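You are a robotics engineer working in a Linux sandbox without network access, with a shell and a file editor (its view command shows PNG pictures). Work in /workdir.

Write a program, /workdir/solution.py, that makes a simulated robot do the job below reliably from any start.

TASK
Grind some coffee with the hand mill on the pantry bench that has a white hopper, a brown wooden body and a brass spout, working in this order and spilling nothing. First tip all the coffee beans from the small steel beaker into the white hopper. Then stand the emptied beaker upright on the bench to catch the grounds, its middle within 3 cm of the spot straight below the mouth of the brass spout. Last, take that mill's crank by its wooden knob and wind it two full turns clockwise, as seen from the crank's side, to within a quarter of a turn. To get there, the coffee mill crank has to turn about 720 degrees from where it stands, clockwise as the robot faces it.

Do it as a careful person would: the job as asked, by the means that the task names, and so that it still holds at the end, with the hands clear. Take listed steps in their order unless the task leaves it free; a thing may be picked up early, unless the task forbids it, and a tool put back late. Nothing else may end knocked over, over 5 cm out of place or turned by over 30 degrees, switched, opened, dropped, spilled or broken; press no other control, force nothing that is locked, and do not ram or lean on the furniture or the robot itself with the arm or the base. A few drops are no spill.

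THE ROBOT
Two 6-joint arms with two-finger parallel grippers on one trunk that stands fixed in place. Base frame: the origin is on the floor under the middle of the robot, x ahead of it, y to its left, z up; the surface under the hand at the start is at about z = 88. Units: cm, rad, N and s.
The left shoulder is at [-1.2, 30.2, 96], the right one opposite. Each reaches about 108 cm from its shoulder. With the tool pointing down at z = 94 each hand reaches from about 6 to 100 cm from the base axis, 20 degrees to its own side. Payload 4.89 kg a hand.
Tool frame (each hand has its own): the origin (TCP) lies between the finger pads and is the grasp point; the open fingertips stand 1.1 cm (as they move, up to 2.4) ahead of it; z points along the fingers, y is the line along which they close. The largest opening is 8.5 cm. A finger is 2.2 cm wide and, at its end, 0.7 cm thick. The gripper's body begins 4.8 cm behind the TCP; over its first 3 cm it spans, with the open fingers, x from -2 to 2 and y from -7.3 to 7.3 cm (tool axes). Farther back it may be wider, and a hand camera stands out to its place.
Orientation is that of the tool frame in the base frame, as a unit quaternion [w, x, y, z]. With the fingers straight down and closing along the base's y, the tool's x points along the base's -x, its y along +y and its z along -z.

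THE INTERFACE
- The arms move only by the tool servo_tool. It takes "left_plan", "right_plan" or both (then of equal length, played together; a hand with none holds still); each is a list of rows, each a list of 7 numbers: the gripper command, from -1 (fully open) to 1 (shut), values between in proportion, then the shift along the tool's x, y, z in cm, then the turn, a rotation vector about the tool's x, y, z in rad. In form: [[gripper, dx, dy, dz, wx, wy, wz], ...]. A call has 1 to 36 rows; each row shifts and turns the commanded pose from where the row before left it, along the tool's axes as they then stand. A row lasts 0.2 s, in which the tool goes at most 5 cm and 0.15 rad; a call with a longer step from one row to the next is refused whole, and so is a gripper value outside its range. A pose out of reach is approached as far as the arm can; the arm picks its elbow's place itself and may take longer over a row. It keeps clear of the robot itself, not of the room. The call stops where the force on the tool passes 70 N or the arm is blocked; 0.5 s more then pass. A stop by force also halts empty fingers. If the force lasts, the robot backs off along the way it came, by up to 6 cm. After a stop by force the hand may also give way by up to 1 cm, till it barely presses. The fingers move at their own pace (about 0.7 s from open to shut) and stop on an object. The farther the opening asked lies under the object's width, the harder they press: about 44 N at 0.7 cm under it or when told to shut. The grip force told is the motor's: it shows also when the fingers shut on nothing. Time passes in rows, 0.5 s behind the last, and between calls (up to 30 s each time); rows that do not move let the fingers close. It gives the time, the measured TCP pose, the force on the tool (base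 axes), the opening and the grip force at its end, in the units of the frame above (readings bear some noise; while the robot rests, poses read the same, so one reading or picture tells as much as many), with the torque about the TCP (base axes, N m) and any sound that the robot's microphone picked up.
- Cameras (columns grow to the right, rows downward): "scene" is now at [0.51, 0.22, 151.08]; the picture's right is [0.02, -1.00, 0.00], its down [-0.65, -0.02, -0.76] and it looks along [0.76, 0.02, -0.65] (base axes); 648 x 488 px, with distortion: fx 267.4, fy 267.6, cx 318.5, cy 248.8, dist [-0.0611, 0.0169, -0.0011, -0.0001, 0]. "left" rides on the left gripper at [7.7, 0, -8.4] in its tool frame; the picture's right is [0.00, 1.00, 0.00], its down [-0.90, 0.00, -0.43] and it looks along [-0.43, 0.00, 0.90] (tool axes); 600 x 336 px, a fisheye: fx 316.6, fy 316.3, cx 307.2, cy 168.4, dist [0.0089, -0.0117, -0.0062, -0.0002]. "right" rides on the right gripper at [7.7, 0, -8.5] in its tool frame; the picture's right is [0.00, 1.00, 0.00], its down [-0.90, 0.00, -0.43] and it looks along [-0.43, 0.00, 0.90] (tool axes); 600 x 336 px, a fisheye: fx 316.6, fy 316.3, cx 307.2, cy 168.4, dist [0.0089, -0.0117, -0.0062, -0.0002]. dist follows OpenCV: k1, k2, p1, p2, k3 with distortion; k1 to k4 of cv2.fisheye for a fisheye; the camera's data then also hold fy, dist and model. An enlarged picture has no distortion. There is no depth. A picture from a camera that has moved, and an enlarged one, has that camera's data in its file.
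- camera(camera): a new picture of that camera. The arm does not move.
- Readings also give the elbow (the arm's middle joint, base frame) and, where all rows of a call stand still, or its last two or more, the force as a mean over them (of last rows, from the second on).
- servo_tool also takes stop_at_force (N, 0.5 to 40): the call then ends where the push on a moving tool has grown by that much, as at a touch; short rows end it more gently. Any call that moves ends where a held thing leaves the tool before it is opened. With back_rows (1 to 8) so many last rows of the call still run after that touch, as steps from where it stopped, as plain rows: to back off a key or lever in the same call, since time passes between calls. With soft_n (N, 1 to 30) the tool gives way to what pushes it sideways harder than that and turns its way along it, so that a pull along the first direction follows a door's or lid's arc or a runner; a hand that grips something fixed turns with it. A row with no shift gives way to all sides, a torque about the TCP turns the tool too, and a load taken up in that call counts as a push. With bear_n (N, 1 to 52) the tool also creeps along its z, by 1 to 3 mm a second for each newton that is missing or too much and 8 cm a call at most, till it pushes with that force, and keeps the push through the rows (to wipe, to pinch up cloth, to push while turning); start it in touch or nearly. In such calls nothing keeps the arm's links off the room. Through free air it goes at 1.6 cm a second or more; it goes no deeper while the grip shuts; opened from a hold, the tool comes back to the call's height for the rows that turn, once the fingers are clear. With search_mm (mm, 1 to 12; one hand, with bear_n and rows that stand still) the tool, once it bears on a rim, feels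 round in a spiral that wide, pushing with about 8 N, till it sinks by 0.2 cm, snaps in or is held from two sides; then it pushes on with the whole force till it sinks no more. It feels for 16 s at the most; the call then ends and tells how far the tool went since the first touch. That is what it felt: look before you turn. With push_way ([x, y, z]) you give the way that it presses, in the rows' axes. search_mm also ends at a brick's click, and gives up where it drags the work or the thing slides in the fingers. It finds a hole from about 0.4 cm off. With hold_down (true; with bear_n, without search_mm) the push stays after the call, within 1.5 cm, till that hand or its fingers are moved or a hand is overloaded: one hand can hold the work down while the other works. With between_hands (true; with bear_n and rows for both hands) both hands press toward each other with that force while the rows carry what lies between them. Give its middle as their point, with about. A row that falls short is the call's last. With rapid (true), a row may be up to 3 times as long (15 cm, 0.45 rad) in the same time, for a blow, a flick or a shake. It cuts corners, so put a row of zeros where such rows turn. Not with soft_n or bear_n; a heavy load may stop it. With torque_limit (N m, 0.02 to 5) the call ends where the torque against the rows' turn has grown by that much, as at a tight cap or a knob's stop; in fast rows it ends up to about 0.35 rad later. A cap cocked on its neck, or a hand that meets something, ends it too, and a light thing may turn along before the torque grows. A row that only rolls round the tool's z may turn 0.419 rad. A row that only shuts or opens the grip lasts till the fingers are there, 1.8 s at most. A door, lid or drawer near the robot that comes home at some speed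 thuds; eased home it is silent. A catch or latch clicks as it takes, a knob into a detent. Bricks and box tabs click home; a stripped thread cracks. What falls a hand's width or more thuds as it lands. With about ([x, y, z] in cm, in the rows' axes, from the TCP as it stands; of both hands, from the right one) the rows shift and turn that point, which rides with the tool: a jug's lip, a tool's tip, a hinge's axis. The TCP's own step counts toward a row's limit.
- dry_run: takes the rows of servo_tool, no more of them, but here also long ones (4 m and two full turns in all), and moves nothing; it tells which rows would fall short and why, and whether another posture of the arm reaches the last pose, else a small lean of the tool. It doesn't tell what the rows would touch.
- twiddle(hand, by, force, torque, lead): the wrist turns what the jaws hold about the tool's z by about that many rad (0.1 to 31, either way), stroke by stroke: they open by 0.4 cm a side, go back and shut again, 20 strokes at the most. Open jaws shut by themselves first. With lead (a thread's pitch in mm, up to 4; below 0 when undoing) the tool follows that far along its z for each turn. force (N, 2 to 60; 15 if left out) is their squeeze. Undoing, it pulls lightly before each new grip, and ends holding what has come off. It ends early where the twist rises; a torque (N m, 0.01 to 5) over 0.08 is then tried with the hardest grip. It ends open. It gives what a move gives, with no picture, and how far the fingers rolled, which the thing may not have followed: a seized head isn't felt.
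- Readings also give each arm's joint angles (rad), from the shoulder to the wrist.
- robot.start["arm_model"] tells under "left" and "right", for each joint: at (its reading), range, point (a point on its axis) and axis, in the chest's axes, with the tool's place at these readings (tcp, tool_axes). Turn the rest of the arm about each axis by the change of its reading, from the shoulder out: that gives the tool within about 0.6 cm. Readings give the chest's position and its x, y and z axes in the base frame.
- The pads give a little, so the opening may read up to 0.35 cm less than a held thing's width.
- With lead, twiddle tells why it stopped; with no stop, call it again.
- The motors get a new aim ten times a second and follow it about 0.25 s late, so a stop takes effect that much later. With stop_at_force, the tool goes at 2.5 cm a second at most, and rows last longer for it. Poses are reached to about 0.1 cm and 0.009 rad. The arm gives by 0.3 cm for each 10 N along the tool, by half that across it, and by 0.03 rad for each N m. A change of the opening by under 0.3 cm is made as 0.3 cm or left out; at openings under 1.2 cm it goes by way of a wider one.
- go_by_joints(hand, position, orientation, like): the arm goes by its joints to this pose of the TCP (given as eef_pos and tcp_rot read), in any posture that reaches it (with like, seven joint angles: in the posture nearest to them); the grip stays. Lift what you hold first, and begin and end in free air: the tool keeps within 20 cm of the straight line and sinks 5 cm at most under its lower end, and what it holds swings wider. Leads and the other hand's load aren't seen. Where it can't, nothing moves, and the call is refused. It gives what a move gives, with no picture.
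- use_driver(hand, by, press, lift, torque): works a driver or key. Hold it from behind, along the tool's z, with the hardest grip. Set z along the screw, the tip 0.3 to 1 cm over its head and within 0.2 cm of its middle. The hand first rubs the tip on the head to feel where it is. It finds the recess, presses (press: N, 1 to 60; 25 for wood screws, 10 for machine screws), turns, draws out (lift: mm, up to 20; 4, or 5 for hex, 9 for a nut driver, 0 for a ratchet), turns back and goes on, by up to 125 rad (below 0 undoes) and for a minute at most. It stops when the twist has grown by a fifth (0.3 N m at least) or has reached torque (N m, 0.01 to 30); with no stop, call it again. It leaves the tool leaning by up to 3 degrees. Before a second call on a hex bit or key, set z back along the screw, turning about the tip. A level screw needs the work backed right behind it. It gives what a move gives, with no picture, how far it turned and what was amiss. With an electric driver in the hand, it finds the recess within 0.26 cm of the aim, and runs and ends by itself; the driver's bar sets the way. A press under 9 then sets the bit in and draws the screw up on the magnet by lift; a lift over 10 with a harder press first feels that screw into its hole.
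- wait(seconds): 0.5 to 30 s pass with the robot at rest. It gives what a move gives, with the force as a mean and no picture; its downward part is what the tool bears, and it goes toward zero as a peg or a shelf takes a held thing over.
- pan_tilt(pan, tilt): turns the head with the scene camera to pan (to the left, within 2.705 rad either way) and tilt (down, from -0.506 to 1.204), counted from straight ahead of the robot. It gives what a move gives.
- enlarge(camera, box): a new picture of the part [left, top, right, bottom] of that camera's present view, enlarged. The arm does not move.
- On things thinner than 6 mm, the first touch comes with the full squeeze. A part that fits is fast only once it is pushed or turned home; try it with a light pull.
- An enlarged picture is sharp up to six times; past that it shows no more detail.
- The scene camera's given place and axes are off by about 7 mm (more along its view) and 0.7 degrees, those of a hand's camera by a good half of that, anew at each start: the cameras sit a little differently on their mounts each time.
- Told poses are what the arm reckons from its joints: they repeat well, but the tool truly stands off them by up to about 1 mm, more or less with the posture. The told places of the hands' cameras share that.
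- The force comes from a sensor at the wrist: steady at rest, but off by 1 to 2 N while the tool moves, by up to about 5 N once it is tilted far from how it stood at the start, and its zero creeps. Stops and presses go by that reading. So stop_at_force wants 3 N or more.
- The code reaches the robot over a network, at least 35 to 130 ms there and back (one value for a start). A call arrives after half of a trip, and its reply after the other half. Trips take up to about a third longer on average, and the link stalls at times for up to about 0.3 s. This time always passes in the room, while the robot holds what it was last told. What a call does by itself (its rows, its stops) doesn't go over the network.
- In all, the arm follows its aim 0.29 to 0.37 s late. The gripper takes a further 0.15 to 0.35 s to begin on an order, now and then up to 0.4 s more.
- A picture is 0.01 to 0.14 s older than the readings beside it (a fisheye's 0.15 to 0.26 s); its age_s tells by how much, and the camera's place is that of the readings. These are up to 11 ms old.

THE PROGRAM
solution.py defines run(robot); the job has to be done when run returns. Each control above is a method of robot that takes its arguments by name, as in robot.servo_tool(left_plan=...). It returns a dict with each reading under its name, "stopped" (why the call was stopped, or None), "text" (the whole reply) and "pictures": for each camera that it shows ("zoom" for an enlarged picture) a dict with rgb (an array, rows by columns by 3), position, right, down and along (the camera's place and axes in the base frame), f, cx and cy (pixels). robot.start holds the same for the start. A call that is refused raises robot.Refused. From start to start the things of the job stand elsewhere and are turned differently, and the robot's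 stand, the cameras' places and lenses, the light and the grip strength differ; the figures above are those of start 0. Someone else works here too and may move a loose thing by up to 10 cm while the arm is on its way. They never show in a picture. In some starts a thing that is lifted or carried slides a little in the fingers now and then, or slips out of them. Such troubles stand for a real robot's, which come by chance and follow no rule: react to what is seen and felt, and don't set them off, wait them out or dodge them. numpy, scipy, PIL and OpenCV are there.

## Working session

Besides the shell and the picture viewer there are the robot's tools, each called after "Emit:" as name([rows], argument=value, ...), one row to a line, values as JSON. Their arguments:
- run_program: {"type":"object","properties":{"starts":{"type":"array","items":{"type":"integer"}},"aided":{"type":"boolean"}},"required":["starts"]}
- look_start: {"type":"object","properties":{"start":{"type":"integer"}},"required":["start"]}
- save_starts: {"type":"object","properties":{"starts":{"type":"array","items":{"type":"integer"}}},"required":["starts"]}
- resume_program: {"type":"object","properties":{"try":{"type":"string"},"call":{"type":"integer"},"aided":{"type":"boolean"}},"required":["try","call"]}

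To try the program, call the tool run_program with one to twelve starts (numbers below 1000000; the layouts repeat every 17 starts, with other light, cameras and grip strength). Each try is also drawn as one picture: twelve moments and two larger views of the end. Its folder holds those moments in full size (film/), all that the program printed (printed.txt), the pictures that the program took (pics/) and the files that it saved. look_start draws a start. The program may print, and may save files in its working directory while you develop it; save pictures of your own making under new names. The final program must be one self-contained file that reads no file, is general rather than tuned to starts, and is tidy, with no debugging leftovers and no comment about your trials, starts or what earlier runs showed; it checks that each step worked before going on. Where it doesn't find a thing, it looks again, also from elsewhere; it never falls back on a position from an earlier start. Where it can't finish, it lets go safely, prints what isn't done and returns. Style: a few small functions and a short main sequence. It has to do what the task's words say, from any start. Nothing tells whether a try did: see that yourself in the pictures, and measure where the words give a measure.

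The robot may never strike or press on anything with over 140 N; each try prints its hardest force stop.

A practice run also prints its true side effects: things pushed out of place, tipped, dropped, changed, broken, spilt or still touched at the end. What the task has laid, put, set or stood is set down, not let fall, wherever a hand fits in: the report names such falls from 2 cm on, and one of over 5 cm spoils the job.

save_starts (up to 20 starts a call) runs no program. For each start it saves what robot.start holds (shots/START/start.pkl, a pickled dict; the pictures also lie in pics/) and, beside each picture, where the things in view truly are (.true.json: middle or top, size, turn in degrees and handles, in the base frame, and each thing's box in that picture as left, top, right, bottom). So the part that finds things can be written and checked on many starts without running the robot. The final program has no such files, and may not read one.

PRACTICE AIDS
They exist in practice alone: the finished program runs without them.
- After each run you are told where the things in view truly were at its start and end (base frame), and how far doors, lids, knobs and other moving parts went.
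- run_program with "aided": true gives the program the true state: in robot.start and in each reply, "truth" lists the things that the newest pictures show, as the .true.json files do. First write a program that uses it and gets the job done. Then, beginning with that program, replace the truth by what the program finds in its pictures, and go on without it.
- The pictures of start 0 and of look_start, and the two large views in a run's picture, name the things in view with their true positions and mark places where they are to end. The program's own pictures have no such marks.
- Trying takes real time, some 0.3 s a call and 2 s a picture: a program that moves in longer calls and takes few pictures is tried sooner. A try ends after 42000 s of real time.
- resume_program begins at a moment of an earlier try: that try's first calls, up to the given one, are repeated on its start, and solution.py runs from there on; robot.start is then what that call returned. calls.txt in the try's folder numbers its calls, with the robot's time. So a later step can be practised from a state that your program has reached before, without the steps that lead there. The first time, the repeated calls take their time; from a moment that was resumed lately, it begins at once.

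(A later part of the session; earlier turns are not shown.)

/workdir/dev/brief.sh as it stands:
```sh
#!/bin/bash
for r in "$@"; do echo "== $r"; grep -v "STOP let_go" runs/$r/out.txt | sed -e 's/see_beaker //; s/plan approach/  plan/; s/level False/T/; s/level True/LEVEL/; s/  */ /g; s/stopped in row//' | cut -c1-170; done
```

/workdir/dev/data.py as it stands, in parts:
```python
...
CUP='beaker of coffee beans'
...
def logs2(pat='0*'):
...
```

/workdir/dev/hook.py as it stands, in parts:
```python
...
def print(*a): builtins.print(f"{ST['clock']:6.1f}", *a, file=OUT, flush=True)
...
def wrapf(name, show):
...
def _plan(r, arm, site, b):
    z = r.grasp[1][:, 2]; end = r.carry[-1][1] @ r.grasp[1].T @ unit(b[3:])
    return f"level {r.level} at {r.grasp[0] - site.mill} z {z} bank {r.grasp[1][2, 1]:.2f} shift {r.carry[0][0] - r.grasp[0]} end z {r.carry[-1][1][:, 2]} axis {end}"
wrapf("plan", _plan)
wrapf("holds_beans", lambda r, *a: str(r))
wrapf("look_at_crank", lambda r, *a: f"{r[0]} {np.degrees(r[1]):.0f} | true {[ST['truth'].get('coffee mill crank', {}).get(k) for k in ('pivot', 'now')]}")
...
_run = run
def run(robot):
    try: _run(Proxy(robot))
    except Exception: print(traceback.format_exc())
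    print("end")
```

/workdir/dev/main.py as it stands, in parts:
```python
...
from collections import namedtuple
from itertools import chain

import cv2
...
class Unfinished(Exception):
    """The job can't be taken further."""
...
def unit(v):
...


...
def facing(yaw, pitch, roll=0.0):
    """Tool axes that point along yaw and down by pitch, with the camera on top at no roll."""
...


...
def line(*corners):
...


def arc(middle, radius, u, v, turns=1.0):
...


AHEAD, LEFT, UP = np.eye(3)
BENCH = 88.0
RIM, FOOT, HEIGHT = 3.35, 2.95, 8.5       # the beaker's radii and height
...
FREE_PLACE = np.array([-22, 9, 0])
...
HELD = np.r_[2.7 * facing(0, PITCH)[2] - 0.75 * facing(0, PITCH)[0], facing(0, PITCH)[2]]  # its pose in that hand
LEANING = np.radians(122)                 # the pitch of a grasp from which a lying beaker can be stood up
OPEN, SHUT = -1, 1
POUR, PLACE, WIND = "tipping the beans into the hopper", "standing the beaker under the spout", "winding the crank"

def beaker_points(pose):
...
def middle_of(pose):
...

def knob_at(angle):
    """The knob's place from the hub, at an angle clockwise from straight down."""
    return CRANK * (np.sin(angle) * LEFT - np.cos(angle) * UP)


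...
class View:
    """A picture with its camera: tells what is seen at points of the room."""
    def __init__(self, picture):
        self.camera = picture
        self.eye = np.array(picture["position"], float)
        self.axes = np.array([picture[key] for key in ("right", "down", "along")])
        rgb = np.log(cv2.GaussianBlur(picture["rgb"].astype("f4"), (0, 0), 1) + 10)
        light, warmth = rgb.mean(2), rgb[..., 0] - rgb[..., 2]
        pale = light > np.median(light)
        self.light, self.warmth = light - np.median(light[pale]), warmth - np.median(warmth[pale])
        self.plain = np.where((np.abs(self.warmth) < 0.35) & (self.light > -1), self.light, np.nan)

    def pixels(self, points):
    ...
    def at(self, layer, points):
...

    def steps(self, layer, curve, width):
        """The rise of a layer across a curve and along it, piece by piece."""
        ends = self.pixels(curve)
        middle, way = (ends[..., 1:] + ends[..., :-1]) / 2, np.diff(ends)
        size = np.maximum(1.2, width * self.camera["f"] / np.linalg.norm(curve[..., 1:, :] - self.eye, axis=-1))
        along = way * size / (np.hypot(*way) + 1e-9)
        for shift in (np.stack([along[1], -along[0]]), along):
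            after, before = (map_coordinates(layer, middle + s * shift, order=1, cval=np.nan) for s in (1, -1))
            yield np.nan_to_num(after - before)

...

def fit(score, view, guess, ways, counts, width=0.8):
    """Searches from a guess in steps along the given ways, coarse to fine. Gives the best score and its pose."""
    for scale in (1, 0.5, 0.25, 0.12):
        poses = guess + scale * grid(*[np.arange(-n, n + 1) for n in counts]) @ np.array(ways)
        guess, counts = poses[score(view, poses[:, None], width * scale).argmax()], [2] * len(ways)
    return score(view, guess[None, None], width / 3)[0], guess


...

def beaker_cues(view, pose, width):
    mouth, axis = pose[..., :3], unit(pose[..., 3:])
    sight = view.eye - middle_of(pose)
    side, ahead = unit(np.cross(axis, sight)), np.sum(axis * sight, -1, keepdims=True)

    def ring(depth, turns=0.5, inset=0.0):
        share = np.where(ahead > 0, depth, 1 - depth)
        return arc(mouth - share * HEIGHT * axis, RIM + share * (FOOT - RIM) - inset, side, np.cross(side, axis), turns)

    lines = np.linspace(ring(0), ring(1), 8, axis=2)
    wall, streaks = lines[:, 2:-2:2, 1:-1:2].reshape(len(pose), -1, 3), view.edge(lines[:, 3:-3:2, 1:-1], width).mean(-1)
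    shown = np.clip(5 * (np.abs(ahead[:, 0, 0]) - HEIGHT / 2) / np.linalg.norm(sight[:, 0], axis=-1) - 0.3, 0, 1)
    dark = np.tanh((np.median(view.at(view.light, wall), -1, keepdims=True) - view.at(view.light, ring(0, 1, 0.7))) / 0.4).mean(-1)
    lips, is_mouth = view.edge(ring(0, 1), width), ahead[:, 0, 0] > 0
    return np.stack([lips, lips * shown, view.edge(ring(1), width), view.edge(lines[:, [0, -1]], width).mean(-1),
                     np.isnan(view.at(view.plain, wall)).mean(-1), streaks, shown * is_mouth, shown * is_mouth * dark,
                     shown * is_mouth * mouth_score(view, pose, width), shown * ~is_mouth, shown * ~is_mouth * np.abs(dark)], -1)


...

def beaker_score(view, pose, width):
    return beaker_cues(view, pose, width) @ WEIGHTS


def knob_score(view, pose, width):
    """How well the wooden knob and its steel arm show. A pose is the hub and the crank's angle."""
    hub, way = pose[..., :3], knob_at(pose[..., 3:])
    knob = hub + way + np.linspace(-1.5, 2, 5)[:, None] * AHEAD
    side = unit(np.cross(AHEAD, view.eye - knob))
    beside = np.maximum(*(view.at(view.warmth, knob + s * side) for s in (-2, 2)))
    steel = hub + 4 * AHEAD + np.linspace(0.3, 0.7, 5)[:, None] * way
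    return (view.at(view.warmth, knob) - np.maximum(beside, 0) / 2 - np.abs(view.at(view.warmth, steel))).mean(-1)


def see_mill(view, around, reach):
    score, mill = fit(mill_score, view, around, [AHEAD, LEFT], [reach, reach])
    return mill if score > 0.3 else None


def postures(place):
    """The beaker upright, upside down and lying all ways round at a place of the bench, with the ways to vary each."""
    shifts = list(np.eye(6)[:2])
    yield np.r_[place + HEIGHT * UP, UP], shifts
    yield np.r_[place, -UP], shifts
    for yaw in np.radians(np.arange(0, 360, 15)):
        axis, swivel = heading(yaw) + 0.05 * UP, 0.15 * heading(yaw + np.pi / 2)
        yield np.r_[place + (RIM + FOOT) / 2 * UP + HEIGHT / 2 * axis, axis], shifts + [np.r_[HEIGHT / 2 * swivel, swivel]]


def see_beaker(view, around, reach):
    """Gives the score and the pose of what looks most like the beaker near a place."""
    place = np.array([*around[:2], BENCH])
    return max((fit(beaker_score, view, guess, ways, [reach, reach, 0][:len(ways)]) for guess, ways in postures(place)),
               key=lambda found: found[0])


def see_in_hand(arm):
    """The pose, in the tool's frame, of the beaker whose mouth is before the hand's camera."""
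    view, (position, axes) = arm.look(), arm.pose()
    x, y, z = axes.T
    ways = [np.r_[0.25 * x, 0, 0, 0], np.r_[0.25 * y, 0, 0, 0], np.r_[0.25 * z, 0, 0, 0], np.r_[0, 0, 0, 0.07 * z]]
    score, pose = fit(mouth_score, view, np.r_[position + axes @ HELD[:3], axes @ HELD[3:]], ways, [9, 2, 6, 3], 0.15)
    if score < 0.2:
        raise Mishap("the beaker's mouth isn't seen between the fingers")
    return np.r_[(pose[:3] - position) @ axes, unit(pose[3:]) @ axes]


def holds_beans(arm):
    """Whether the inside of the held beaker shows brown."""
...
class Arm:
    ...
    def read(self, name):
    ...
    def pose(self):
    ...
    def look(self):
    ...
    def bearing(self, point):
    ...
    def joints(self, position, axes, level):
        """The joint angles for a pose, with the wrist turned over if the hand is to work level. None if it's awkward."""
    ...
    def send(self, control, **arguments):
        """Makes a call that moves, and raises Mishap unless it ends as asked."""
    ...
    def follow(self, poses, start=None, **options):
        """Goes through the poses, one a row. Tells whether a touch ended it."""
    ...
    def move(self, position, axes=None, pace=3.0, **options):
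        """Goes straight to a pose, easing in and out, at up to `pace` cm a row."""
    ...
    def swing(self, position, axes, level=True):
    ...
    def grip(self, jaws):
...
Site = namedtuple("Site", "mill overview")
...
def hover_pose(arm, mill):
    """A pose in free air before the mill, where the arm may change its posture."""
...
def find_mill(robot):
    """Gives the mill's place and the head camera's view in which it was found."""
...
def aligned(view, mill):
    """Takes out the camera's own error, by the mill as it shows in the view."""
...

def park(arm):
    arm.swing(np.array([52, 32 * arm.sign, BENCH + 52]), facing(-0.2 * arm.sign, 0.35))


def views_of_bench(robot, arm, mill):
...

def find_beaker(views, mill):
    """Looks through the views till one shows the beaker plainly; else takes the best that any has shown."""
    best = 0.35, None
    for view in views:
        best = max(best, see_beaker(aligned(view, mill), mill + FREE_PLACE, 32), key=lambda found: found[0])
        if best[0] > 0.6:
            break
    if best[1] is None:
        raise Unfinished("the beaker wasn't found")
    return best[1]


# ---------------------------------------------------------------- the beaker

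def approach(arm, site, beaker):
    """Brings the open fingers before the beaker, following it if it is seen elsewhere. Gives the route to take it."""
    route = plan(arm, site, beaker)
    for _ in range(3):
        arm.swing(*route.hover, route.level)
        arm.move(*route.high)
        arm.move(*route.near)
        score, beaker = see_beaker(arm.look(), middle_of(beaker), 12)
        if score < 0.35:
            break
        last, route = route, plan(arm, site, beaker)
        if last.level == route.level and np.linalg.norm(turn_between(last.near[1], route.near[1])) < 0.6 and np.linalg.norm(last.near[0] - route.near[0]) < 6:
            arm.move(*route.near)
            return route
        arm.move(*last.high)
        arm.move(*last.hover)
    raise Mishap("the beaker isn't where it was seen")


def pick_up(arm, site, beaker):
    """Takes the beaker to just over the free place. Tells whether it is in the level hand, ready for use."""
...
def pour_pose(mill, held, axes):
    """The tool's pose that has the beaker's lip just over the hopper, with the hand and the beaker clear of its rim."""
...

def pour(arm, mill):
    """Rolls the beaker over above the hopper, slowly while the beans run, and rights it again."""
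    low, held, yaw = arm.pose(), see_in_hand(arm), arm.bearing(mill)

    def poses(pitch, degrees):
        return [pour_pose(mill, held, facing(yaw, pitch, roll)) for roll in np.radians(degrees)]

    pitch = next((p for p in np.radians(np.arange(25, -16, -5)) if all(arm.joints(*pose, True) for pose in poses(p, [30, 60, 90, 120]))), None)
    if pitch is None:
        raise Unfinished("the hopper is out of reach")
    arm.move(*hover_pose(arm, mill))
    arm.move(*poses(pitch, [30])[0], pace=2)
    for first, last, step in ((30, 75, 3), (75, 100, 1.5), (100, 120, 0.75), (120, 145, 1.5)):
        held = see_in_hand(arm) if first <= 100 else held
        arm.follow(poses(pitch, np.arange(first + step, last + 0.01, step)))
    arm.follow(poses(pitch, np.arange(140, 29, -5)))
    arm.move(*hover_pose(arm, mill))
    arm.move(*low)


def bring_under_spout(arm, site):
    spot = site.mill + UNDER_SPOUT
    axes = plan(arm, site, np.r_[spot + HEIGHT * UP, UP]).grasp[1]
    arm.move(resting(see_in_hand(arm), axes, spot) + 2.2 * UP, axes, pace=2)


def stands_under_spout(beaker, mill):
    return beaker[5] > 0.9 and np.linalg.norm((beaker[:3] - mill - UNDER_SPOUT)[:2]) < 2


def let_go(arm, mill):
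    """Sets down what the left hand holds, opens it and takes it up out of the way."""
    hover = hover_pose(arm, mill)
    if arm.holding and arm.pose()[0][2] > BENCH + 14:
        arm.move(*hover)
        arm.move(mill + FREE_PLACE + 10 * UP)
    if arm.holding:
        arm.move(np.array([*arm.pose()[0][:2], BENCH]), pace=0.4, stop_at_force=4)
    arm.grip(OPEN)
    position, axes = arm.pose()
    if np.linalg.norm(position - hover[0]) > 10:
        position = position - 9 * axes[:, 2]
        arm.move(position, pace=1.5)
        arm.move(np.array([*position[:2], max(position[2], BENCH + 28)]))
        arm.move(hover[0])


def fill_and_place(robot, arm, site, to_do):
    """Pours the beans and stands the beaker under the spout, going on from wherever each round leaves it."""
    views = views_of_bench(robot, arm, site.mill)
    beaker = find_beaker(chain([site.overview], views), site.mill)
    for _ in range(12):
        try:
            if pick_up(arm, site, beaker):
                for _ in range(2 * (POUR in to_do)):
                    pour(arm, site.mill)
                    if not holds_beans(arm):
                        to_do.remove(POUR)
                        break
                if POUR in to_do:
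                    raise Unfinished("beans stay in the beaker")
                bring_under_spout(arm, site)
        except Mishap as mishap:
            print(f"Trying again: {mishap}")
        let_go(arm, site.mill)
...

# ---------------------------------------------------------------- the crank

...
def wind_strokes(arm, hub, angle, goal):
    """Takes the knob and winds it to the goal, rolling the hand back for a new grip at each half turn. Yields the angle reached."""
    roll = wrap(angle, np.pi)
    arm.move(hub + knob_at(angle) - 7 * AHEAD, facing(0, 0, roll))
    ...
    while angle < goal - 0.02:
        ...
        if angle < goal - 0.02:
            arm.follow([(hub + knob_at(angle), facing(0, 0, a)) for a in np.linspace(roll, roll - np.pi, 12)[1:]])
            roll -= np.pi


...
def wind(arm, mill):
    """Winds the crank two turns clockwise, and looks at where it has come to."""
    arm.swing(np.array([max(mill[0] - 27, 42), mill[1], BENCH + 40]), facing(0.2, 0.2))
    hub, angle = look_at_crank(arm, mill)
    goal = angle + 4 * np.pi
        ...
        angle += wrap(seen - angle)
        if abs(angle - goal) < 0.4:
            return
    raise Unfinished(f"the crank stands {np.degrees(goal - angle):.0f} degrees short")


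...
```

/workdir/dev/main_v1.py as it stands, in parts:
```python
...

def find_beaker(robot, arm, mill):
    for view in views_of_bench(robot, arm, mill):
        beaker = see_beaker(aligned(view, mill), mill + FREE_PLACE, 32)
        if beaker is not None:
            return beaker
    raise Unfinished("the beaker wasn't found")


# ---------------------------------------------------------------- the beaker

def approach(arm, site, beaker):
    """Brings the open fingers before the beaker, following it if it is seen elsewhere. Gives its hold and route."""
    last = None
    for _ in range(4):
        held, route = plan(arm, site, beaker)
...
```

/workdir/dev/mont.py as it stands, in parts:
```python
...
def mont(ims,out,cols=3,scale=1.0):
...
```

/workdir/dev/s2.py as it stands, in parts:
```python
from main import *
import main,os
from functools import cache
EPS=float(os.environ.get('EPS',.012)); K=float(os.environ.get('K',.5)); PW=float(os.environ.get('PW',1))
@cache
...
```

```bash
cd /workdir && python3 - <<'EOF'
s=open('dev/main.py').read()
a=s.index("    def steps(self, layer"); b=s.index("def fit(")
s=s[:a]+'''    def along(self, curve, width):
        """A curve's pieces in the picture: their middles, their directions, and how many pixels a width takes there."""
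        ends = self.pixels(curve)
        way, size = np.diff(ends), width * self.camera["f"] / np.linalg.norm(curve[..., 1:, :] - self.eye, axis=-1)
        return (ends[..., 1:] + ends[..., :-1]) / 2, way / (np.hypot(*way) + 1e-9), np.maximum(size, 1.2)

    def rise(self, layer, curve, width, full):
        """How much a layer rises from one side of a curve to the other, from -1 to 1."""
        middle, (down, right), size = self.along(curve, width)
        outer, inner = (map_coordinates(layer, middle + s * size * [right, -down], order=1, cval=np.nan) for s in (1, -1))
        return np.tanh(np.nan_to_num(outer - inner) / full).mean(-1)

    def edge(self, curve, width):
        """How well the picture's edges run along a curve, from -1 to 1."""
        middle, (down, right), size = self.along(curve, width)
        blur = round(np.median(size)) / 2 + 0.1
        if blur not in self.grain:
            dy, dx = np.gradient(self.light)
            xx, yy, xy = (cv2.GaussianBlur(product, (0, 0), blur) for product in (dx * dx, dy * dy, dx * dy))
            self.grain[blur] = (yy - xx + 2j * xy) / (xx + yy + 3e-4 / max(blur, 2))
        return (map_coordinates(self.grain[blur], middle, order=1) * (right + 1j * down) ** 2).real.mean(-1)


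'''+s[b:]
s=s.replace("        self.plain = np.where((np.abs(self.warmth) < 0.35) & (self.light > -1), self.light, np.nan)\n","        self.grain = {}\n")
a=s.index("def beaker_cues("); b=s.index("def knob_score(")
s=s[:a]+'''def beaker_score(view, pose, width):
    """How well the beaker shows: its outline, its grey wall with streaks along it, and a dark mouth or a pale foot."""
    mouth, axis, sight = pose[..., :3], unit(pose[..., 3:]), view.eye - middle_of(pose)
    side, ahead = unit(np.cross(axis, sight)), np.sum(axis * sight, -1)

    def ring(depth, turns=0.5, inset=0.0):
        share = np.where(ahead > 0, depth, 1 - depth)[..., None]
        return arc(mouth - share * HEIGHT * axis, RIM + share * (FOOT - RIM) - inset, side, np.cross(side, axis), turns)

    lines = np.linspace(ring(0), ring(1), 8, axis=2)
    light, warmth = (view.at(layer, lines[:, 2:-2:2, 1:-1:2]).reshape(len(pose), -1) for layer in (view.light, view.warmth))
    end_on = np.clip(5 * (np.abs(ahead) - HEIGHT / 2) / np.linalg.norm(sight, axis=-1) - 0.3, 0, 1)
    dark = np.tanh((np.median(light, 1)[:, None] - view.at(view.light, ring(0, 1, 0.7))) / 0.4).mean(1, keepdims=True)
    edges = (view.edge(ring(0, 1), width) * (1 + end_on[:, 0] / 2) + view.edge(ring(1), width)
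             + 1.3 * view.edge(lines[:, [0, -1]], width).mean(1) + view.edge(lines[:, 3:-3:2, 1:-1], width).mean(1))
    faults = (np.abs(warmth) > 0.35) | (light < -1)
    return (edges - (faults + 1.1 * end_on * np.abs(dark - (ahead > 0))).mean(1)) / 4


'''+s[b:]
open('dev/main.py','w').write(s)
open('dev/s2.py','w').write('''from main import *
score=beaker_score
def feats(*a): return np.zeros((1,1))
''')
EOF
export OMP_NUM_THREADS=1; python3 dev/t6.py | cut -c1-170
```

```text
011_start8#10 lost3 30 | good 0.56 [0.] | flip 0.36 | false 0.51 L-88 [15. -4.]
012_start0#23 lost3 -35 | good 0.53 [0.] | flip 0.25 | false 0.50 L-93 [13.  0.]
012_start8#17 lost3 88 | good 0.68 [0.] | flip 0.73 | false 0.52 L74 [-4. -0.]
014_start3#24 views_of 79 | good 0.71 [0.] | flip 0.71 | false 0.46 L-173 [24. -5.]
014_start3#34 views_of -113 | good 0.68 [0.] | flip 0.78 | false 0.49 L-86 [33.  9.]
014_start3#35 views_of -113 | good 0.73 [0.] | flip 0.73 | false 0.44 L-89 [34.  8.]
015_start1@172 zoom -97 | good 0.72 [0.] | flip 0.74 | false 0.41 D [26.  1.]
015_start1@228 zoom -97 | good 0.72 [0.] | flip 0.75 | false 0.44 L2 [ 17. -10.]
015_start1@284 zoom -97 | good 0.71 [0.] | flip 0.73 | false 0.42 L173 [ 17. -11.]
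015_start5@285 scene 112 | good 0.73 [0.] | flip 0.74 | false 0.56 L89 [-4. -1.]
10 of 162 good pct [0.53 0.63 0.68 0.74] false [0.46 0.55 0.63] err [0.45 0.82 1.03] 152
```

```bash
cd /workdir && python3 - <<'EOF'
s=open('dev/main.py').read()
a=s.index("def see_beaker("); b=s.index("def see_in_hand(")
s=s[:a]+'''def see_beaker(view, expected, reach):
    """The score and pose of what looks most like the beaker near an expected pose; close calls go to that posture."""
    place = np.array([*middle_of(expected)[:2], BENCH])
    fits = [fit(beaker_score, view, guess, ways, [reach, reach, 0][:len(ways)]) for guess, ways in postures(place)]
    return max(fits, key=lambda found: found[0] + 0.06 * found[1][3:] @ expected[3:])


'''+s[b:]
s=s.replace('''def knob_at(angle):''','''def upright_at(place):
    return np.r_[place + HEIGHT * UP, UP]


def knob_at(angle):''')
s=s.replace("    yield np.r_[place + HEIGHT * UP, UP], shifts","    yield upright_at(place), shifts")
s=s.replace("np.r_[spot + HEIGHT * UP, UP]","upright_at(spot)")
s=s.replace("see_beaker(arm.look(), middle_of(beaker), 12)\n        if score < 0.35:","see_beaker(arm.look(), beaker, 12)\n        if score < LIKELY:")
s=s.replace("OPEN, SHUT = -1, 1\n","LIKELY, PLAIN = 0.52, 0.62                # scores at which the beaker counts as seen\nOPEN, SHUT = -1, 1\n")
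a=s.index("def find_beaker("); b=s.index("# ---------------------------------------------------------------- the beaker")
s=s[:a]+'''def find_beaker(robot, arm, mill):
    """Looks from one place after another till the beaker shows plainly; else takes the best sighting."""
    sightings = []
    for view in views_of_bench(robot, arm, mill):
        sightings.append(see_beaker(aligned(view, mill), upright_at(mill + FREE_PLACE), 32))
        if sightings[-1][0] > PLAIN:
            break
    score, beaker = max(sightings, key=lambda found: found[0])
    if score < LIKELY:
        raise Unfinished("the beaker wasn't found")
    return beaker


'''+s[b:]
a=s.index("def pour(arm"); b=s.index("def bring_under_spout(")
s=s[:a]+'''def pour(arm, mill):
    """Rolls the beaker over above the hopper, slowly while the beans run, rights it and looks that it is empty."""
    held, yaw = see_in_hand(arm), arm.bearing(mill)

    def poses(pitch, degrees):
        return [pour_pose(mill, held, facing(yaw, pitch, roll)) for roll in np.radians(degrees)]

    pitches = [p for p in np.radians(np.arange(25, -16, -5)) if all(arm.joints(*pose, True) for pose in poses(p, [30, 60, 90, 120]))]
    if not pitches:
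        raise Unfinished("the hopper is out of reach")
    arm.move(*hover_pose(arm, mill))
    arm.move(*poses(pitches[0], [30])[0], pace=2)
    for _ in range(2):
        for first, last, step in ((30, 75, 3), (75, 100, 1.5), (100, 120, 0.75), (120, 145, 1.5)):
            held = see_in_hand(arm) if first <= 100 else held
            arm.follow(poses(pitches[0], np.arange(first + step, last + 0.01, step)))
        arm.follow(poses(pitches[0], np.arange(140, 29, -5)))
        if not holds_beans(arm):
            return
    raise Unfinished("beans stay in the beaker")


def come_down(arm, mill):
    hover = hover_pose(arm, mill)
    arm.move(*hover)
    arm.move(mill + FREE_PLACE + 11 * UP)


'''+s[b:]
a=s.index("def let_go("); b=s.index("# ---------------------------------------------------------------- the crank")
s=s[:a]+'''def let_go(arm, mill):
    """Sets down what the left hand holds, opens it and takes it up out of the way."""
    if arm.holding and arm.pose()[0][2] > BENCH + 14:
        come_down(arm, mill)
    if arm.holding:
        arm.move(np.array([*arm.pose()[0][:2], BENCH]), pace=0.4, stop_at_force=4)
    if arm.jaws != OPEN or arm.pose()[0][2] < BENCH + 40:
        arm.grip(OPEN)
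        position = arm.pose()[0] - 9 * arm.pose()[1][:, 2]
        arm.move(position, pace=1.5)
        arm.move(np.array([*position[:2], max(position[2], BENCH + 28)]))
        arm.move(hover_pose(arm, mill)[0])


def fill_and_place(robot, arm, site, to_do):
    """Pours the beans and stands the beaker under the spout, going on from wherever each round leaves it."""
    for _ in range(16):
        try:
            let_go(arm, site.mill)
            beaker = find_beaker(robot, arm, site.mill)
            if POUR not in to_do and stands_under_spout(beaker, site.mill):
                return
            if pick_up(arm, site, beaker):
                if POUR in to_do:
                    pour(arm, site.mill)
                    to_do.remove(POUR)
                    come_down(arm, site.mill)
                bring_under_spout(arm, site)
        except Mishap as mishap:
            print(f"Trying again: {mishap}")
    raise Unfinished("the beaker kept getting away")


'''+s[b:]
s=s.replace('''            arm.follow([(hub + knob_at(angle), facing(0, 0, a)) for a in np.linspace(roll, roll - np.pi, 12)[1:]])
''','''            arm.send("servo_tool", **{f"{arm.side}_plan": [[arm.jaws, 0, 0, 0, 0, 0, -np.pi / 12]] * 12})
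''')
s=s.replace('''        if abs(angle - goal) < 0.4:
            return
''','''        if abs(angle - goal) < 0.4:
            return arm.move(*hover)
''').replace('''    arm.swing(np.array([max(mill[0] - 27, 42), mill[1], BENCH + 40]), facing(0.2, 0.2))
    hub, angle''','''    hover = np.array([max(mill[0] - 27, 42), mill[1] - 10, BENCH + 42]), facing(0.2, 0.2)
    arm.swing(*hover)
    hub, angle''')
s=s.replace('''def park(arm):''','''def survey(robot, left, right):
    """Clears the view, and finds the mill: first with the head, then more exactly with the left hand's camera."""
    mill, overview = find_mill(robot)
    right.move(np.array([32, -42, BENCH + 52]))
    left.swing(*hover_pose(left, mill))
    seen = see_mill(left.look(), mill, 5)
    if seen is None:
        raise Unfinished("the mill isn't seen from the hand")
    return Site(seen, aligned(overview, seen))


def park(arm):''')
s=s[:s.index("def run(robot):")]+'''def run(robot):
    left, right, to_do, site = Arm(robot, "left"), Arm(robot, "right"), [POUR, PLACE, WIND], None
    try:
        site = survey(robot, left, right)
        fill_and_place(robot, left, site, to_do)
        to_do.remove(PLACE)
        wind(right, site.mill)
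        park(right)
        to_do = [PLACE]
        fill_and_place(robot, left, site, to_do)
    except (Mishap, Unfinished) as trouble:
        print(f"Stopped because {trouble}. Not done: {', '.join(to_do)}.")
        if site:
            with suppress(Mishap):
                let_go(left, site.mill)
'''
s=s.replace("from itertools import chain\n","from contextlib import suppress\n")
open('dev/main.py','w').write(s)
h=open('dev/hook.py').read()
h=h.replace('''wrapf("holds_beans", lambda r, *a: str(r))''','''def _beans(r, arm):
    held, view, (position, axes) = see_in_hand(arm), arm.look(), arm.pose()
    inside = np.vstack([arc(held[:3], radius, LEFT, np.cross(held[3:], LEFT)) for radius in (0.8, 1.6, 2.4)])
    return f"{r} {view.at(view.warmth, position + inside @ axes.T).mean():.2f} slide {held - HELD}"
wrapf("holds_beans", _beans)
wrapf("survey", lambda r, *a: f"{r.mill} true {ST['truth'].get('coffee mill crank', {}).get('pivot', np.zeros(3)) + np.array([5.7, 0, -20])}")''')
h=h.replace('''    return f"level {r.level} at''','''    if r.level and b[5] > .9: return None
    return f"level {r.level} at''')
open('dev/hook.py','w').write(h)
open('solution.py','w').write(s+h)
EOF
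python3 -c "import ast;ast.parse(open('/workdir/solution.py').read())"; python3 -m pyflakes dev/main.py 2>&1 | head
```

```text
python3.13: No module named pyflakes
```

Emit:
run_program(starts=[0,3,8,9], aided=true)

```text
start 0: the program ran to its end; ended at 232 s after 111 calls; force stops 0; side effects: none; picture: runs/016_start0/film.png
truly, at the start (base frame, cm): beaker of coffee beans middle [30.6, 12.5, 92.3], turned -118.0 degrees; coffee mill middle [65.0, -10.8, 104.0], turned -90.0 degrees; coffee mill spout top [65.0, -2.3, 88.0], turned -90.0 degrees; coffee mill crank middle [54.3, -15.0, 102.2], turned to 0.0 degrees (shut 0.0, open 360.0)
truly, at the end (base frame, cm): beaker of coffee beans middle [64.9, -2.2, 92.3], turned -140.0 degrees; coffee mill middle [65.0, -10.8, 104.0], turned -90.0 degrees; coffee mill spout top [65.0, -2.3, 88.0], turned -90.0 degrees; coffee mill crank middle [54.3, -15.7, 102.2], turned to 713.3 degrees (shut 0.0, open 360.0); burger press lever middle [71.0, 30.2, 123.0], turned to 0.0 degrees (shut 0.0, open 100.0); burger press ram middle [68.0, 35.0, 104.5], slid to 0.0 (shut 0.0, open 8.5); scale pan middle [68.0, -60.0, 113.2], slid to 0.0 (shut -0.1, open 2.1); lid middle [35.0, -45.0, 100.4], turned -90.0 degrees
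truly, parts that move: coffee mill crank turns from 0 (shut) to 360 (open) degrees: 0 at the start, -2.7 to 713.3 on the way, 713.3 at the end; burger press lever turns from 0 (shut) to 100 (open) degrees: 0 at the start, 0 to 0 on the way, 0 at the end; burger press ram slides from 0 (shut) to 85 (open) mm: 0 at the start, 0 to 0 on the way, 0 at the end; scale pan slides from -1 (shut) to 21 (open) mm: 0 at the start, 0 to 0 on the way, 0 at the end; scale needle turns from -20 (shut) to 320 (open) degrees: 0 at the start, 0 to 0 on the way, 0 at the end

start 3: the program ran to its end; ended at 202 s after 91 calls; force stops 0; side effects: none; picture: runs/016_start3/film.png
truly, at the start (base frame, cm): beaker of coffee beans middle [56.2, 7.1, 92.3], turned -138.0 degrees; coffee mill middle [80.0, -5.8, 104.0], turned -90.0 degrees; coffee mill spout top [80.0, 2.7, 88.0], turned -90.0 degrees; coffee mill crank middle [69.3, -10.0, 102.2], turned to 0.0 degrees (shut 0.0, open 360.0)
truly, at the end (base frame, cm): beaker of coffee beans middle [80.8, 2.5, 92.3], turned -131.0 degrees; coffee mill middle [80.0, -5.8, 104.0], turned -90.0 degrees; coffee mill spout top [80.0, 2.7, 88.0], turned -90.0 degrees; coffee mill crank middle [69.3, -10.4, 102.2], turned to 716.1 degrees (shut 0.0, open 360.0); burger press lever middle [86.0, 35.1, 123.0], turned to 0.0 degrees (shut 0.0, open 100.0); lid middle [50.0, -40.0, 100.4], turned -90.0 degrees
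truly, parts that move: coffee mill crank turns from 0 (shut) to 360 (open) degrees: 0 at the start, -4.8 to 716.1 on the way, 716.1 at the end; burger press lever turns from 0 (shut) to 100 (open) degrees: 0 at the start, 0 to 0 on the way, 0 at the end; burger press ram slides from 0 (shut) to 85 (open) mm: 0 at the start, 0 to 0 on the way, 0 at the end; scale pan slides from -1 (shut) to 21 (open) mm: 0 at the start, 0 to 0 on the way, 0 at the end; scale needle turns from -20 (shut) to 320 (open) degrees: 0 at the start, 0 to 0 on the way, 0 at the end

start 8: the program ran to its end; ended at 203 s after 91 calls; force stops 0; side effects: none; picture: runs/016_start8/film.png
truly, at the start (base frame, cm): beaker of coffee beans middle [60.1, 20.3, 92.3], turned 22.0 degrees; coffee mill middle [80.0, -0.8, 104.0], turned -90.0 degrees; coffee mill spout top [80.0, 7.7, 88.0], turned -90.0 degrees; coffee mill crank middle [69.3, -5.0, 102.2], turned to 0.0 degrees (shut 0.0, open 360.0)
truly, at the end (base frame, cm): beaker of coffee beans middle [80.2, 7.5, 92.3], turned 1.0 degrees; coffee mill middle [80.0, -0.8, 104.0], turned -90.0 degrees; coffee mill spout top [80.0, 7.7, 88.0], turned -90.0 degrees; coffee mill crank middle [69.3, -5.4, 102.2], turned to 716.5 degrees (shut 0.0, open 360.0); burger press lever middle [86.0, 40.1, 123.0], turned to 0.0 degrees (shut 0.0, open 100.0); lid middle [50.0, -35.0, 100.4], turned -90.0 degrees; lid middle [50.0, -50.0, 100.4], turned -90.0 degrees; scale pan middle [83.0, -50.0, 113.2], slid to 0.0 (shut -0.1, open 2.1)
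truly, parts that move: coffee mill crank turns from 0 (shut) to 360 (open) degrees: 0 at the start, -0.4 to 716.5 on the way, 716.5 at the end; burger press lever turns from 0 (shut) to 100 (open) degrees: 0 at the start, 0 to 0 on the way, 0 at the end; burger press ram slides from 0 (shut) to 85 (open) mm: 0 at the start, 0 to 0 on the way, 0 at the end; scale pan slides from -1 (shut) to 21 (open) mm: 0 at the start, 0 to 0 on the way, 0 at the end; scale needle turns from -20 (shut) to 320 (open) degrees: 0 at the start, 0 to 0 on the way, 0 at the end

start 9: the program ran to its end; ended at 200 s after 91 calls; force stops 0; side effects: none; picture: runs/016_start9/film.png
truly, at the start (base frame, cm): beaker of coffee beans middle [43.0, -2.2, 92.3], turned 35.0 degrees; coffee mill middle [70.0, 4.2, 104.0], turned -90.0 degrees; coffee mill spout top [70.0, 12.7, 88.0], turned -90.0 degrees; coffee mill crank middle [59.3, 0.0, 102.2], turned to 0.0 degrees (shut 0.0, open 360.0)
truly, at the end (base frame, cm): beaker of coffee beans middle [69.7, 12.9, 92.3], turned 56.0 degrees; coffee mill middle [70.0, 4.2, 104.0], turned -90.0 degrees; coffee mill spout top [70.0, 12.7, 88.0], turned -90.0 degrees; coffee mill crank middle [59.3, -0.3, 102.2], turned to 716.8 degrees (shut 0.0, open 360.0); burger press lever middle [76.0, 45.2, 123.0], turned to 0.0 degrees (shut 0.0, open 100.0); scale pan middle [73.0, -45.0, 113.2], slid to 0.0 (shut -0.1, open 2.1); lid middle [40.0, -30.0, 100.4], turned -90.0 degrees; lid middle [40.0, -45.0, 100.4], turned -90.0 degrees
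truly, parts that move: coffee mill crank turns from 0 (shut) to 360 (open) degrees: 0 at the start, -1.3 to 716.8 on the way, 716.8 at the end; burger press lever turns from 0 (shut) to 100 (open) degrees: 0 at the start, 0 to 0 on the way, 0 at the end; burger press ram slides from 0 (shut) to 85 (open) mm: 0 at the start, 0 to 0 on the way, 0 at the end; scale pan slides from -1 (shut) to 21 (open) mm: 0 at the start, 0 to 0 on the way, 0 at the end; scale needle turns from -20 (shut) to 320 (open) degrees: 0 at the start, 0 to 0 on the way, 0 at the end
```

```bash
cd /workdir && cp dev/main.py solution.py && cp dev/main.py dev/main_v2.py && dev/brief.sh 016_start0 016_start3 016_start8 016_start9
```

```text
== 016_start0
 7.2 survey run [ 64.75 -14.63 88. ] true [ 65. -15. 88.]
 10.3 find_beaker U [30.37 13.5 92.25] 0.74 | true [30.6, 12.5, 92.3] tilt 0 yaw -118.0
 21.2 approach U [30.12 12.75 92.25] 0.77 | true [30.6, 12.5, 92.3] tilt 0 yaw -118.0
 68.3 holds_beans pour False -0.08 slide [-0.41 -0.09 0.06 -0.02 0. -0.07]
 78.8 STOP bring_under_spout  9 (left hand): the held thing left the tool; the commanded pose is now the [52. -4.21 98.04] [ 31.93 -41.97 139.99]
 78.8 Trying again: the left hand lost its hold
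 91.1 find_beaker U [47.63 -3.75 92.25] 0.68 | true [47.6, -4.3, 92.3] tilt 0 yaw -151.0
 100.2 approach U [47.26 -3.76 92.25] 0.71 | true [47.6, -4.3, 92.3] tilt 0 yaw -151.0
 132.9 find_beaker U [65.62 -1.63 92.25] 0.75 | true [64.9, -2.2, 92.3] tilt 0 yaw -140.0
 142.4 look_at_crank wind [ 52.3 -14.8 108. ] -5 | true [[59.3, -15.0, 108.0], 0.0]
 219.9 crank forces [5, 3, 4, 4, 6, 7, 12, 7, 8, 9, 7, 7, 5, 4, 7, 5, 8]
 225.9 look_at_crank wind [ 52.3 -14.8 108. ] -5 | true [[59.3, -15.0, 108.0], 713.3]
 232.2 find_beaker U [65.38 -1.51 92.25] 0.75 | true [64.9, -2.2, 92.3] tilt 0 yaw -140.0
 232.2 end
== 016_start3
 7.7 survey run [ 81. -10.26 88. ] true [ 80. -10. 88.]
 10.7 find_beaker U [56.88 6.87 92.25] 0.75 | true [56.2, 7.1, 92.3] tilt 0 yaw -138.0
 20.4 approach U [56.75 6.99 92.25] 0.73 | true [56.2, 7.1, 92.3] tilt 0 yaw -138.0
 67.9 holds_beans pour False -0.07 slide [-0.75 -0.03 0.44 -0.01 -0. -0.05]
 98.2 find_beaker U [82.5 2.24 92.25] 0.77 | true [80.8, 2.5, 92.3] tilt 0 yaw -131.0
 108.2 look_at_crank wind [ 67.47 -10.26 108. ] -3 | true [[74.3, -10.0, 108.0], 0.0]
 189.2 crank forces [15, 6, 4, 3, 3, 5, 6, 5, 6, 6, 2, 6, 5, 5, 8, 5, 6]
 195.5 look_at_crank wind [ 67.55 -10.26 108. ] -1 | true [[74.3, -10.0, 108.0], 716.1]
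 202.0 find_beaker U [82.5 2.24 92.25] 0.77 | true [80.8, 2.5, 92.3] tilt 0 yaw -131.0
 202.0 end
== 016_start8
 8.0 survey run [80.25 -5.38 88. ] true [80. -5. 88.]
 11.0 find_beaker U [60.12 20.24 92.25] 0.77 | true [60.1, 20.3, 92.3] tilt 0 yaw 22.0
 20.7 approach U [60.37 20.24 92.25] 0.71 | true [60.1, 20.3, 92.3] tilt 0 yaw 22.0
 69.4 holds_beans pour False -0.07 slide [ 0.44 0.12 -0.41 -0. -0. -0.01]
 99.8 find_beaker U [81.12 7.25 92.25] 0.77 | true [80.2, 7.5, 92.3] tilt 0 yaw 1.0
 110.1 look_at_crank wind [ 66.8 -4.8 108. ] -2 | true [[74.3, -5.0, 108.0], 0.0]
 189.8 crank forces [4, 2, 3, 5, 8, 9, 10, 7, 8, 6, 5, 3, 6, 6, 8, 8, 8]
 195.5 look_at_crank wind [ 66.8 -4.8 108. ] -6 | true [[74.3, -5.0, 108.0], 716.5]
 202.2 find_beaker U [81.12 7.25 92.25] 0.78 | true [80.2, 7.5, 92.3] tilt 0 yaw 1.0
 202.2 end
== 016_start9
 8.2 survey run [70.25 -0.01 88. ] true [70. 0. 88.]
 11.0 find_beaker U [42.37 -2.26 92.25] 0.72 | true [43.0, -2.2, 92.3] tilt 0 yaw 35.0
 20.5 approach U [42.99 -2.26 92.25] 0.79 | true [43.0, -2.2, 92.3] tilt 0 yaw 35.0
 67.4 holds_beans pour False -0.05 slide [-0.15 0.19 1.43 0.02 0. 0.17]
 97.0 find_beaker U [70.63 13.24 92.25] 0.72 | true [69.7, 12.9, 92.3] tilt 0 yaw 56.0
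 107.6 look_at_crank wind [ 56.8 0.16 108. ] -2 | true [[64.3, 0.0, 108.0], 0.0]
 186.4 crank forces [5, 4, 4, 2, 2, 3, 6, 8, 7, 5, 3, 10, 12, 8, 6, 5, 5]
 192.6 look_at_crank wind [ 56.8 0.16 108. ] -5 | true [[64.3, 0.0, 108.0], 716.8]
 199.5 find_beaker U [70.75 13.24 92.25] 0.72 | true [69.7, 12.9, 92.3] tilt 0 yaw 56.0
 199.5 end
```

View /workdir/runs/016_start3/film.png

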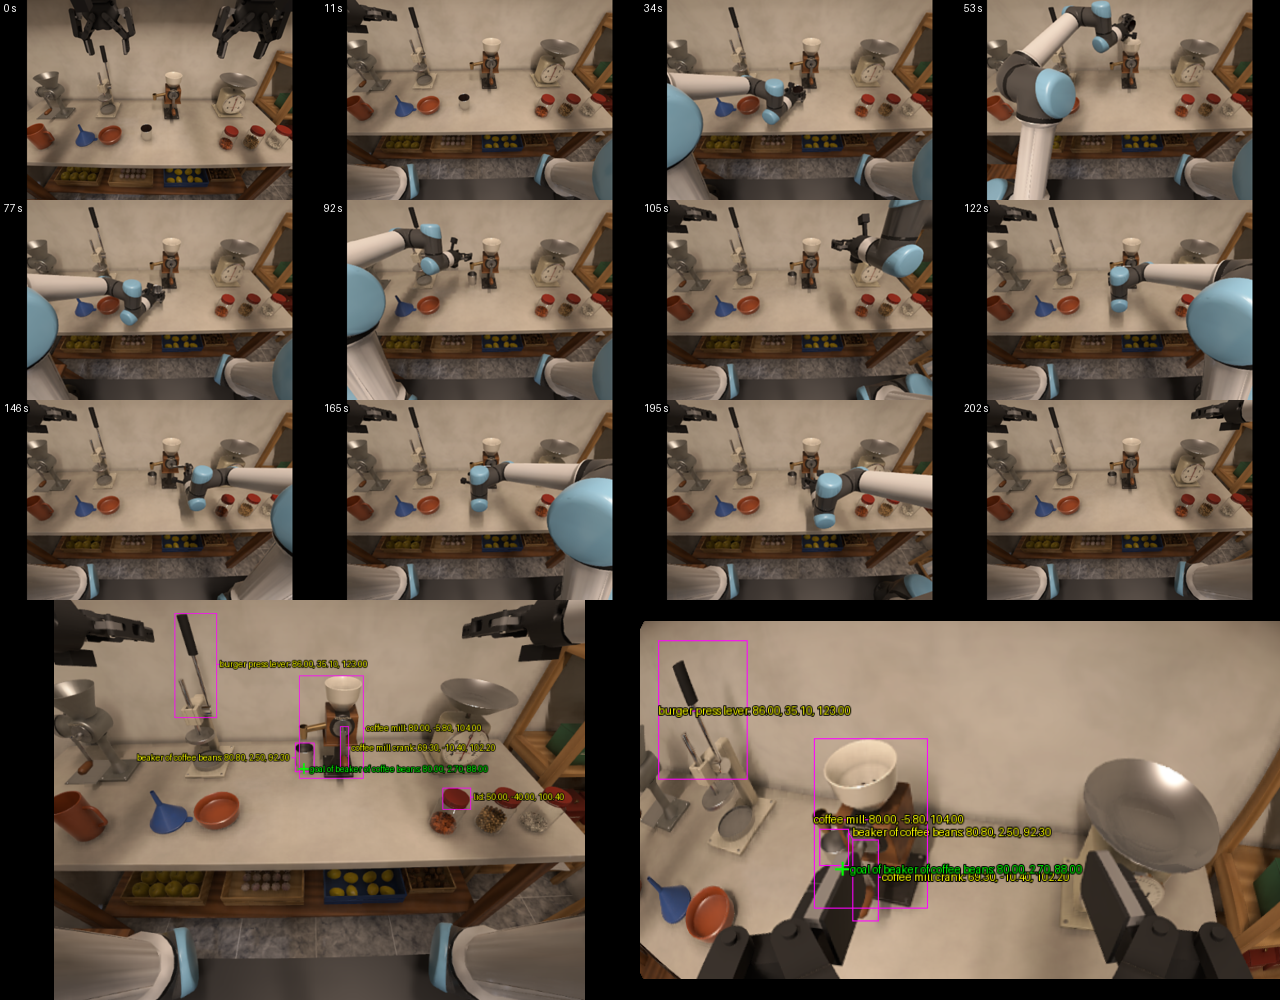

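```bash
cd /workdir && cat > dev/t8.py <<'EOF'
import sys; sys.path.insert(0,'dev')
from data import *; from main import *; from mont import mont
np.set_printoptions(precision=2,suppress=True,linewidth=200)
ims=[]
for e in logs2('01[56]*'):
    t=e['truth'].get(CUP)
    if e['cam']=='zoom' and t and t['tilt']<5:
        v=View(e['pic']); m=see_mill(v,e['mill'],5); c=np.array(t['centre']); s,b=see_beaker(v,upright_at(c),4)
        print(e['run'],(c-e['mill'])[:2],'mill err',(m-e['mill'])[:2],'beaker err',(b[:3]-c)[:2],'rel',(b[:3]-c-m+e['mill'])[:2])
        if abs(c[0]-e['mill'][0])<2 and len(ims)<4 and e['clock']<200:
            i=cv2.resize(e['pic']['rgb'][:,:,::-1],None,fx=3,fy=3,interpolation=cv2.INTER_CUBIC)
            foot = line([-6.3, 5.4, 0.4], [-6.3, -5.4, 0.4], [6.7, -5.4, 0.4], [6.7, 5.4, 0.4], [-6.3, 5.4, 0.4])
            body = line([-4.5, 4.9, 23], [-4.5, 4.9, 14.5], [-5.2, 5.7, 12.7], [-5.2, -5.7, 12.7], [-4.5, -4.9, 14.5], [-4.5, -4.9, 23])
            spout = line([0, 14.1, 17.3], [0, 13.8, 13], [-0.8, 11.6, 13], [0, 11.3, 15.3], [0, 6, 16.6])
            for P in (beaker_points(b),m+foot,m+body,m+spout,m+arc([-4.8, 0, 20], 4, UP, LEFT)):
                for r,cc in v.pixels(P).T: cv2.circle(i,(int(cc*3+1),int(r*3+1)),2,(0,255,0),-1)
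            r,cc=(v.pixels(m+[0,5,10])*3).astype(int); ims.append(i[max(r-330,0):r+300,cc-270:cc+270])
mont(ims[:3],'pics/a.png',3,1)
EOF
python3 dev/t8.py
```

```text
015_start1 [-27.2  32. ] mill err [0.63 0.12] beaker err [0.87 0.75] rel [0.24 0.63]
015_start1 [-13.8  17.4] mill err [0.63 0.12] beaker err [1.13 0.5 ] rel [0.5  0.38]
015_start1 [-22.3   9.8] mill err [0.63 0.12] beaker err [0.88 0.25] rel [0.25 0.13]
015_start1 [-22.2   9.6] mill err [0.63 0.12] beaker err [0.87 0.25] rel [0.24 0.13]
015_start1 [-20.1  10.7] mill err [0.63 0.12] beaker err [0.76 0.25] rel [0.13 0.13]
015_start1 [-0.1 12.9] mill err [0.63 0.12] beaker err [1.5  0.37] rel [0.87 0.25]
015_start5 [-21.5   9.1] mill err [0.63 1.5 ] beaker err [0.87 1.5 ] rel [0.24 0.  ]
015_start5 [-16.2  15.5] mill err [0.63 1.5 ] beaker err [0.88 1.63] rel [0.25 0.13]
015_start5 [-21.6   9.1] mill err [0.63 1.5 ] beaker err [0.87 1.5 ] rel [0.24 0.  ]
015_start5 [-21.7   9. ] mill err [0.63 1.5 ] beaker err [1.  1.5] rel [0.37 0.  ]
015_start5 [ 0.1 13.1] mill err [0.63 1.5 ] beaker err [1.62 1.75] rel [0.99 0.25]
016_start0 [-34.4  27.5] mill err [-0.12  0.37] beaker err [-0.12  1.  ] rel [0.   0.63]
016_start0 [-17.4  10.7] mill err [-0.12  0.37] beaker err [0.13 0.62] rel [0.25 0.25]
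016_start0 [-0.1 12.8] mill err [-0.12  0.37] beaker err [0.75 0.62] rel [0.87 0.25]
016_start0 [-0.1 12.8] mill err [0.   0.37] beaker err [0.75 0.63] rel [0.75 0.26]
016_start3 [-23.8  17.1] mill err [ 0.25 -0.5 ] beaker err [-0.12 -0.37] rel [-0.37  0.13]
016_start3 [ 0.8 12.5] mill err [ 0.25 -0.5 ] beaker err [ 0.87 -0.25] rel [0.62 0.25]
016_start3 [ 0.8 12.5] mill err [ 0.25 -0.5 ] beaker err [ 1.   -0.25] rel [0.75 0.25]
016_start8 [-19.9  25.3] mill err [ 1.75 -1.  ] beaker err [ 1.5  -0.63] rel [-0.25  0.37]
016_start8 [ 0.2 12.5] mill err [ 1.75 -1.  ] beaker err [ 2.38 -0.87] rel [0.63 0.13]
016_start8 [ 0.2 12.5] mill err [ 1.75 -1.  ] beaker err [ 2.38 -0.87] rel [0.63 0.13]
016_start9 [-27.   -2.2] mill err [2.5  0.12] beaker err [1.62 0.  ] rel [-0.88 -0.12]
016_start9 [-0.3 12.9] mill err [2.5  0.12] beaker err [3.13 0.38] rel [0.63 0.26]
016_start9 [-0.3 12.9] mill err [2.38 0.12] beaker err [3.25 0.5 ] rel [0.87 0.38]
```

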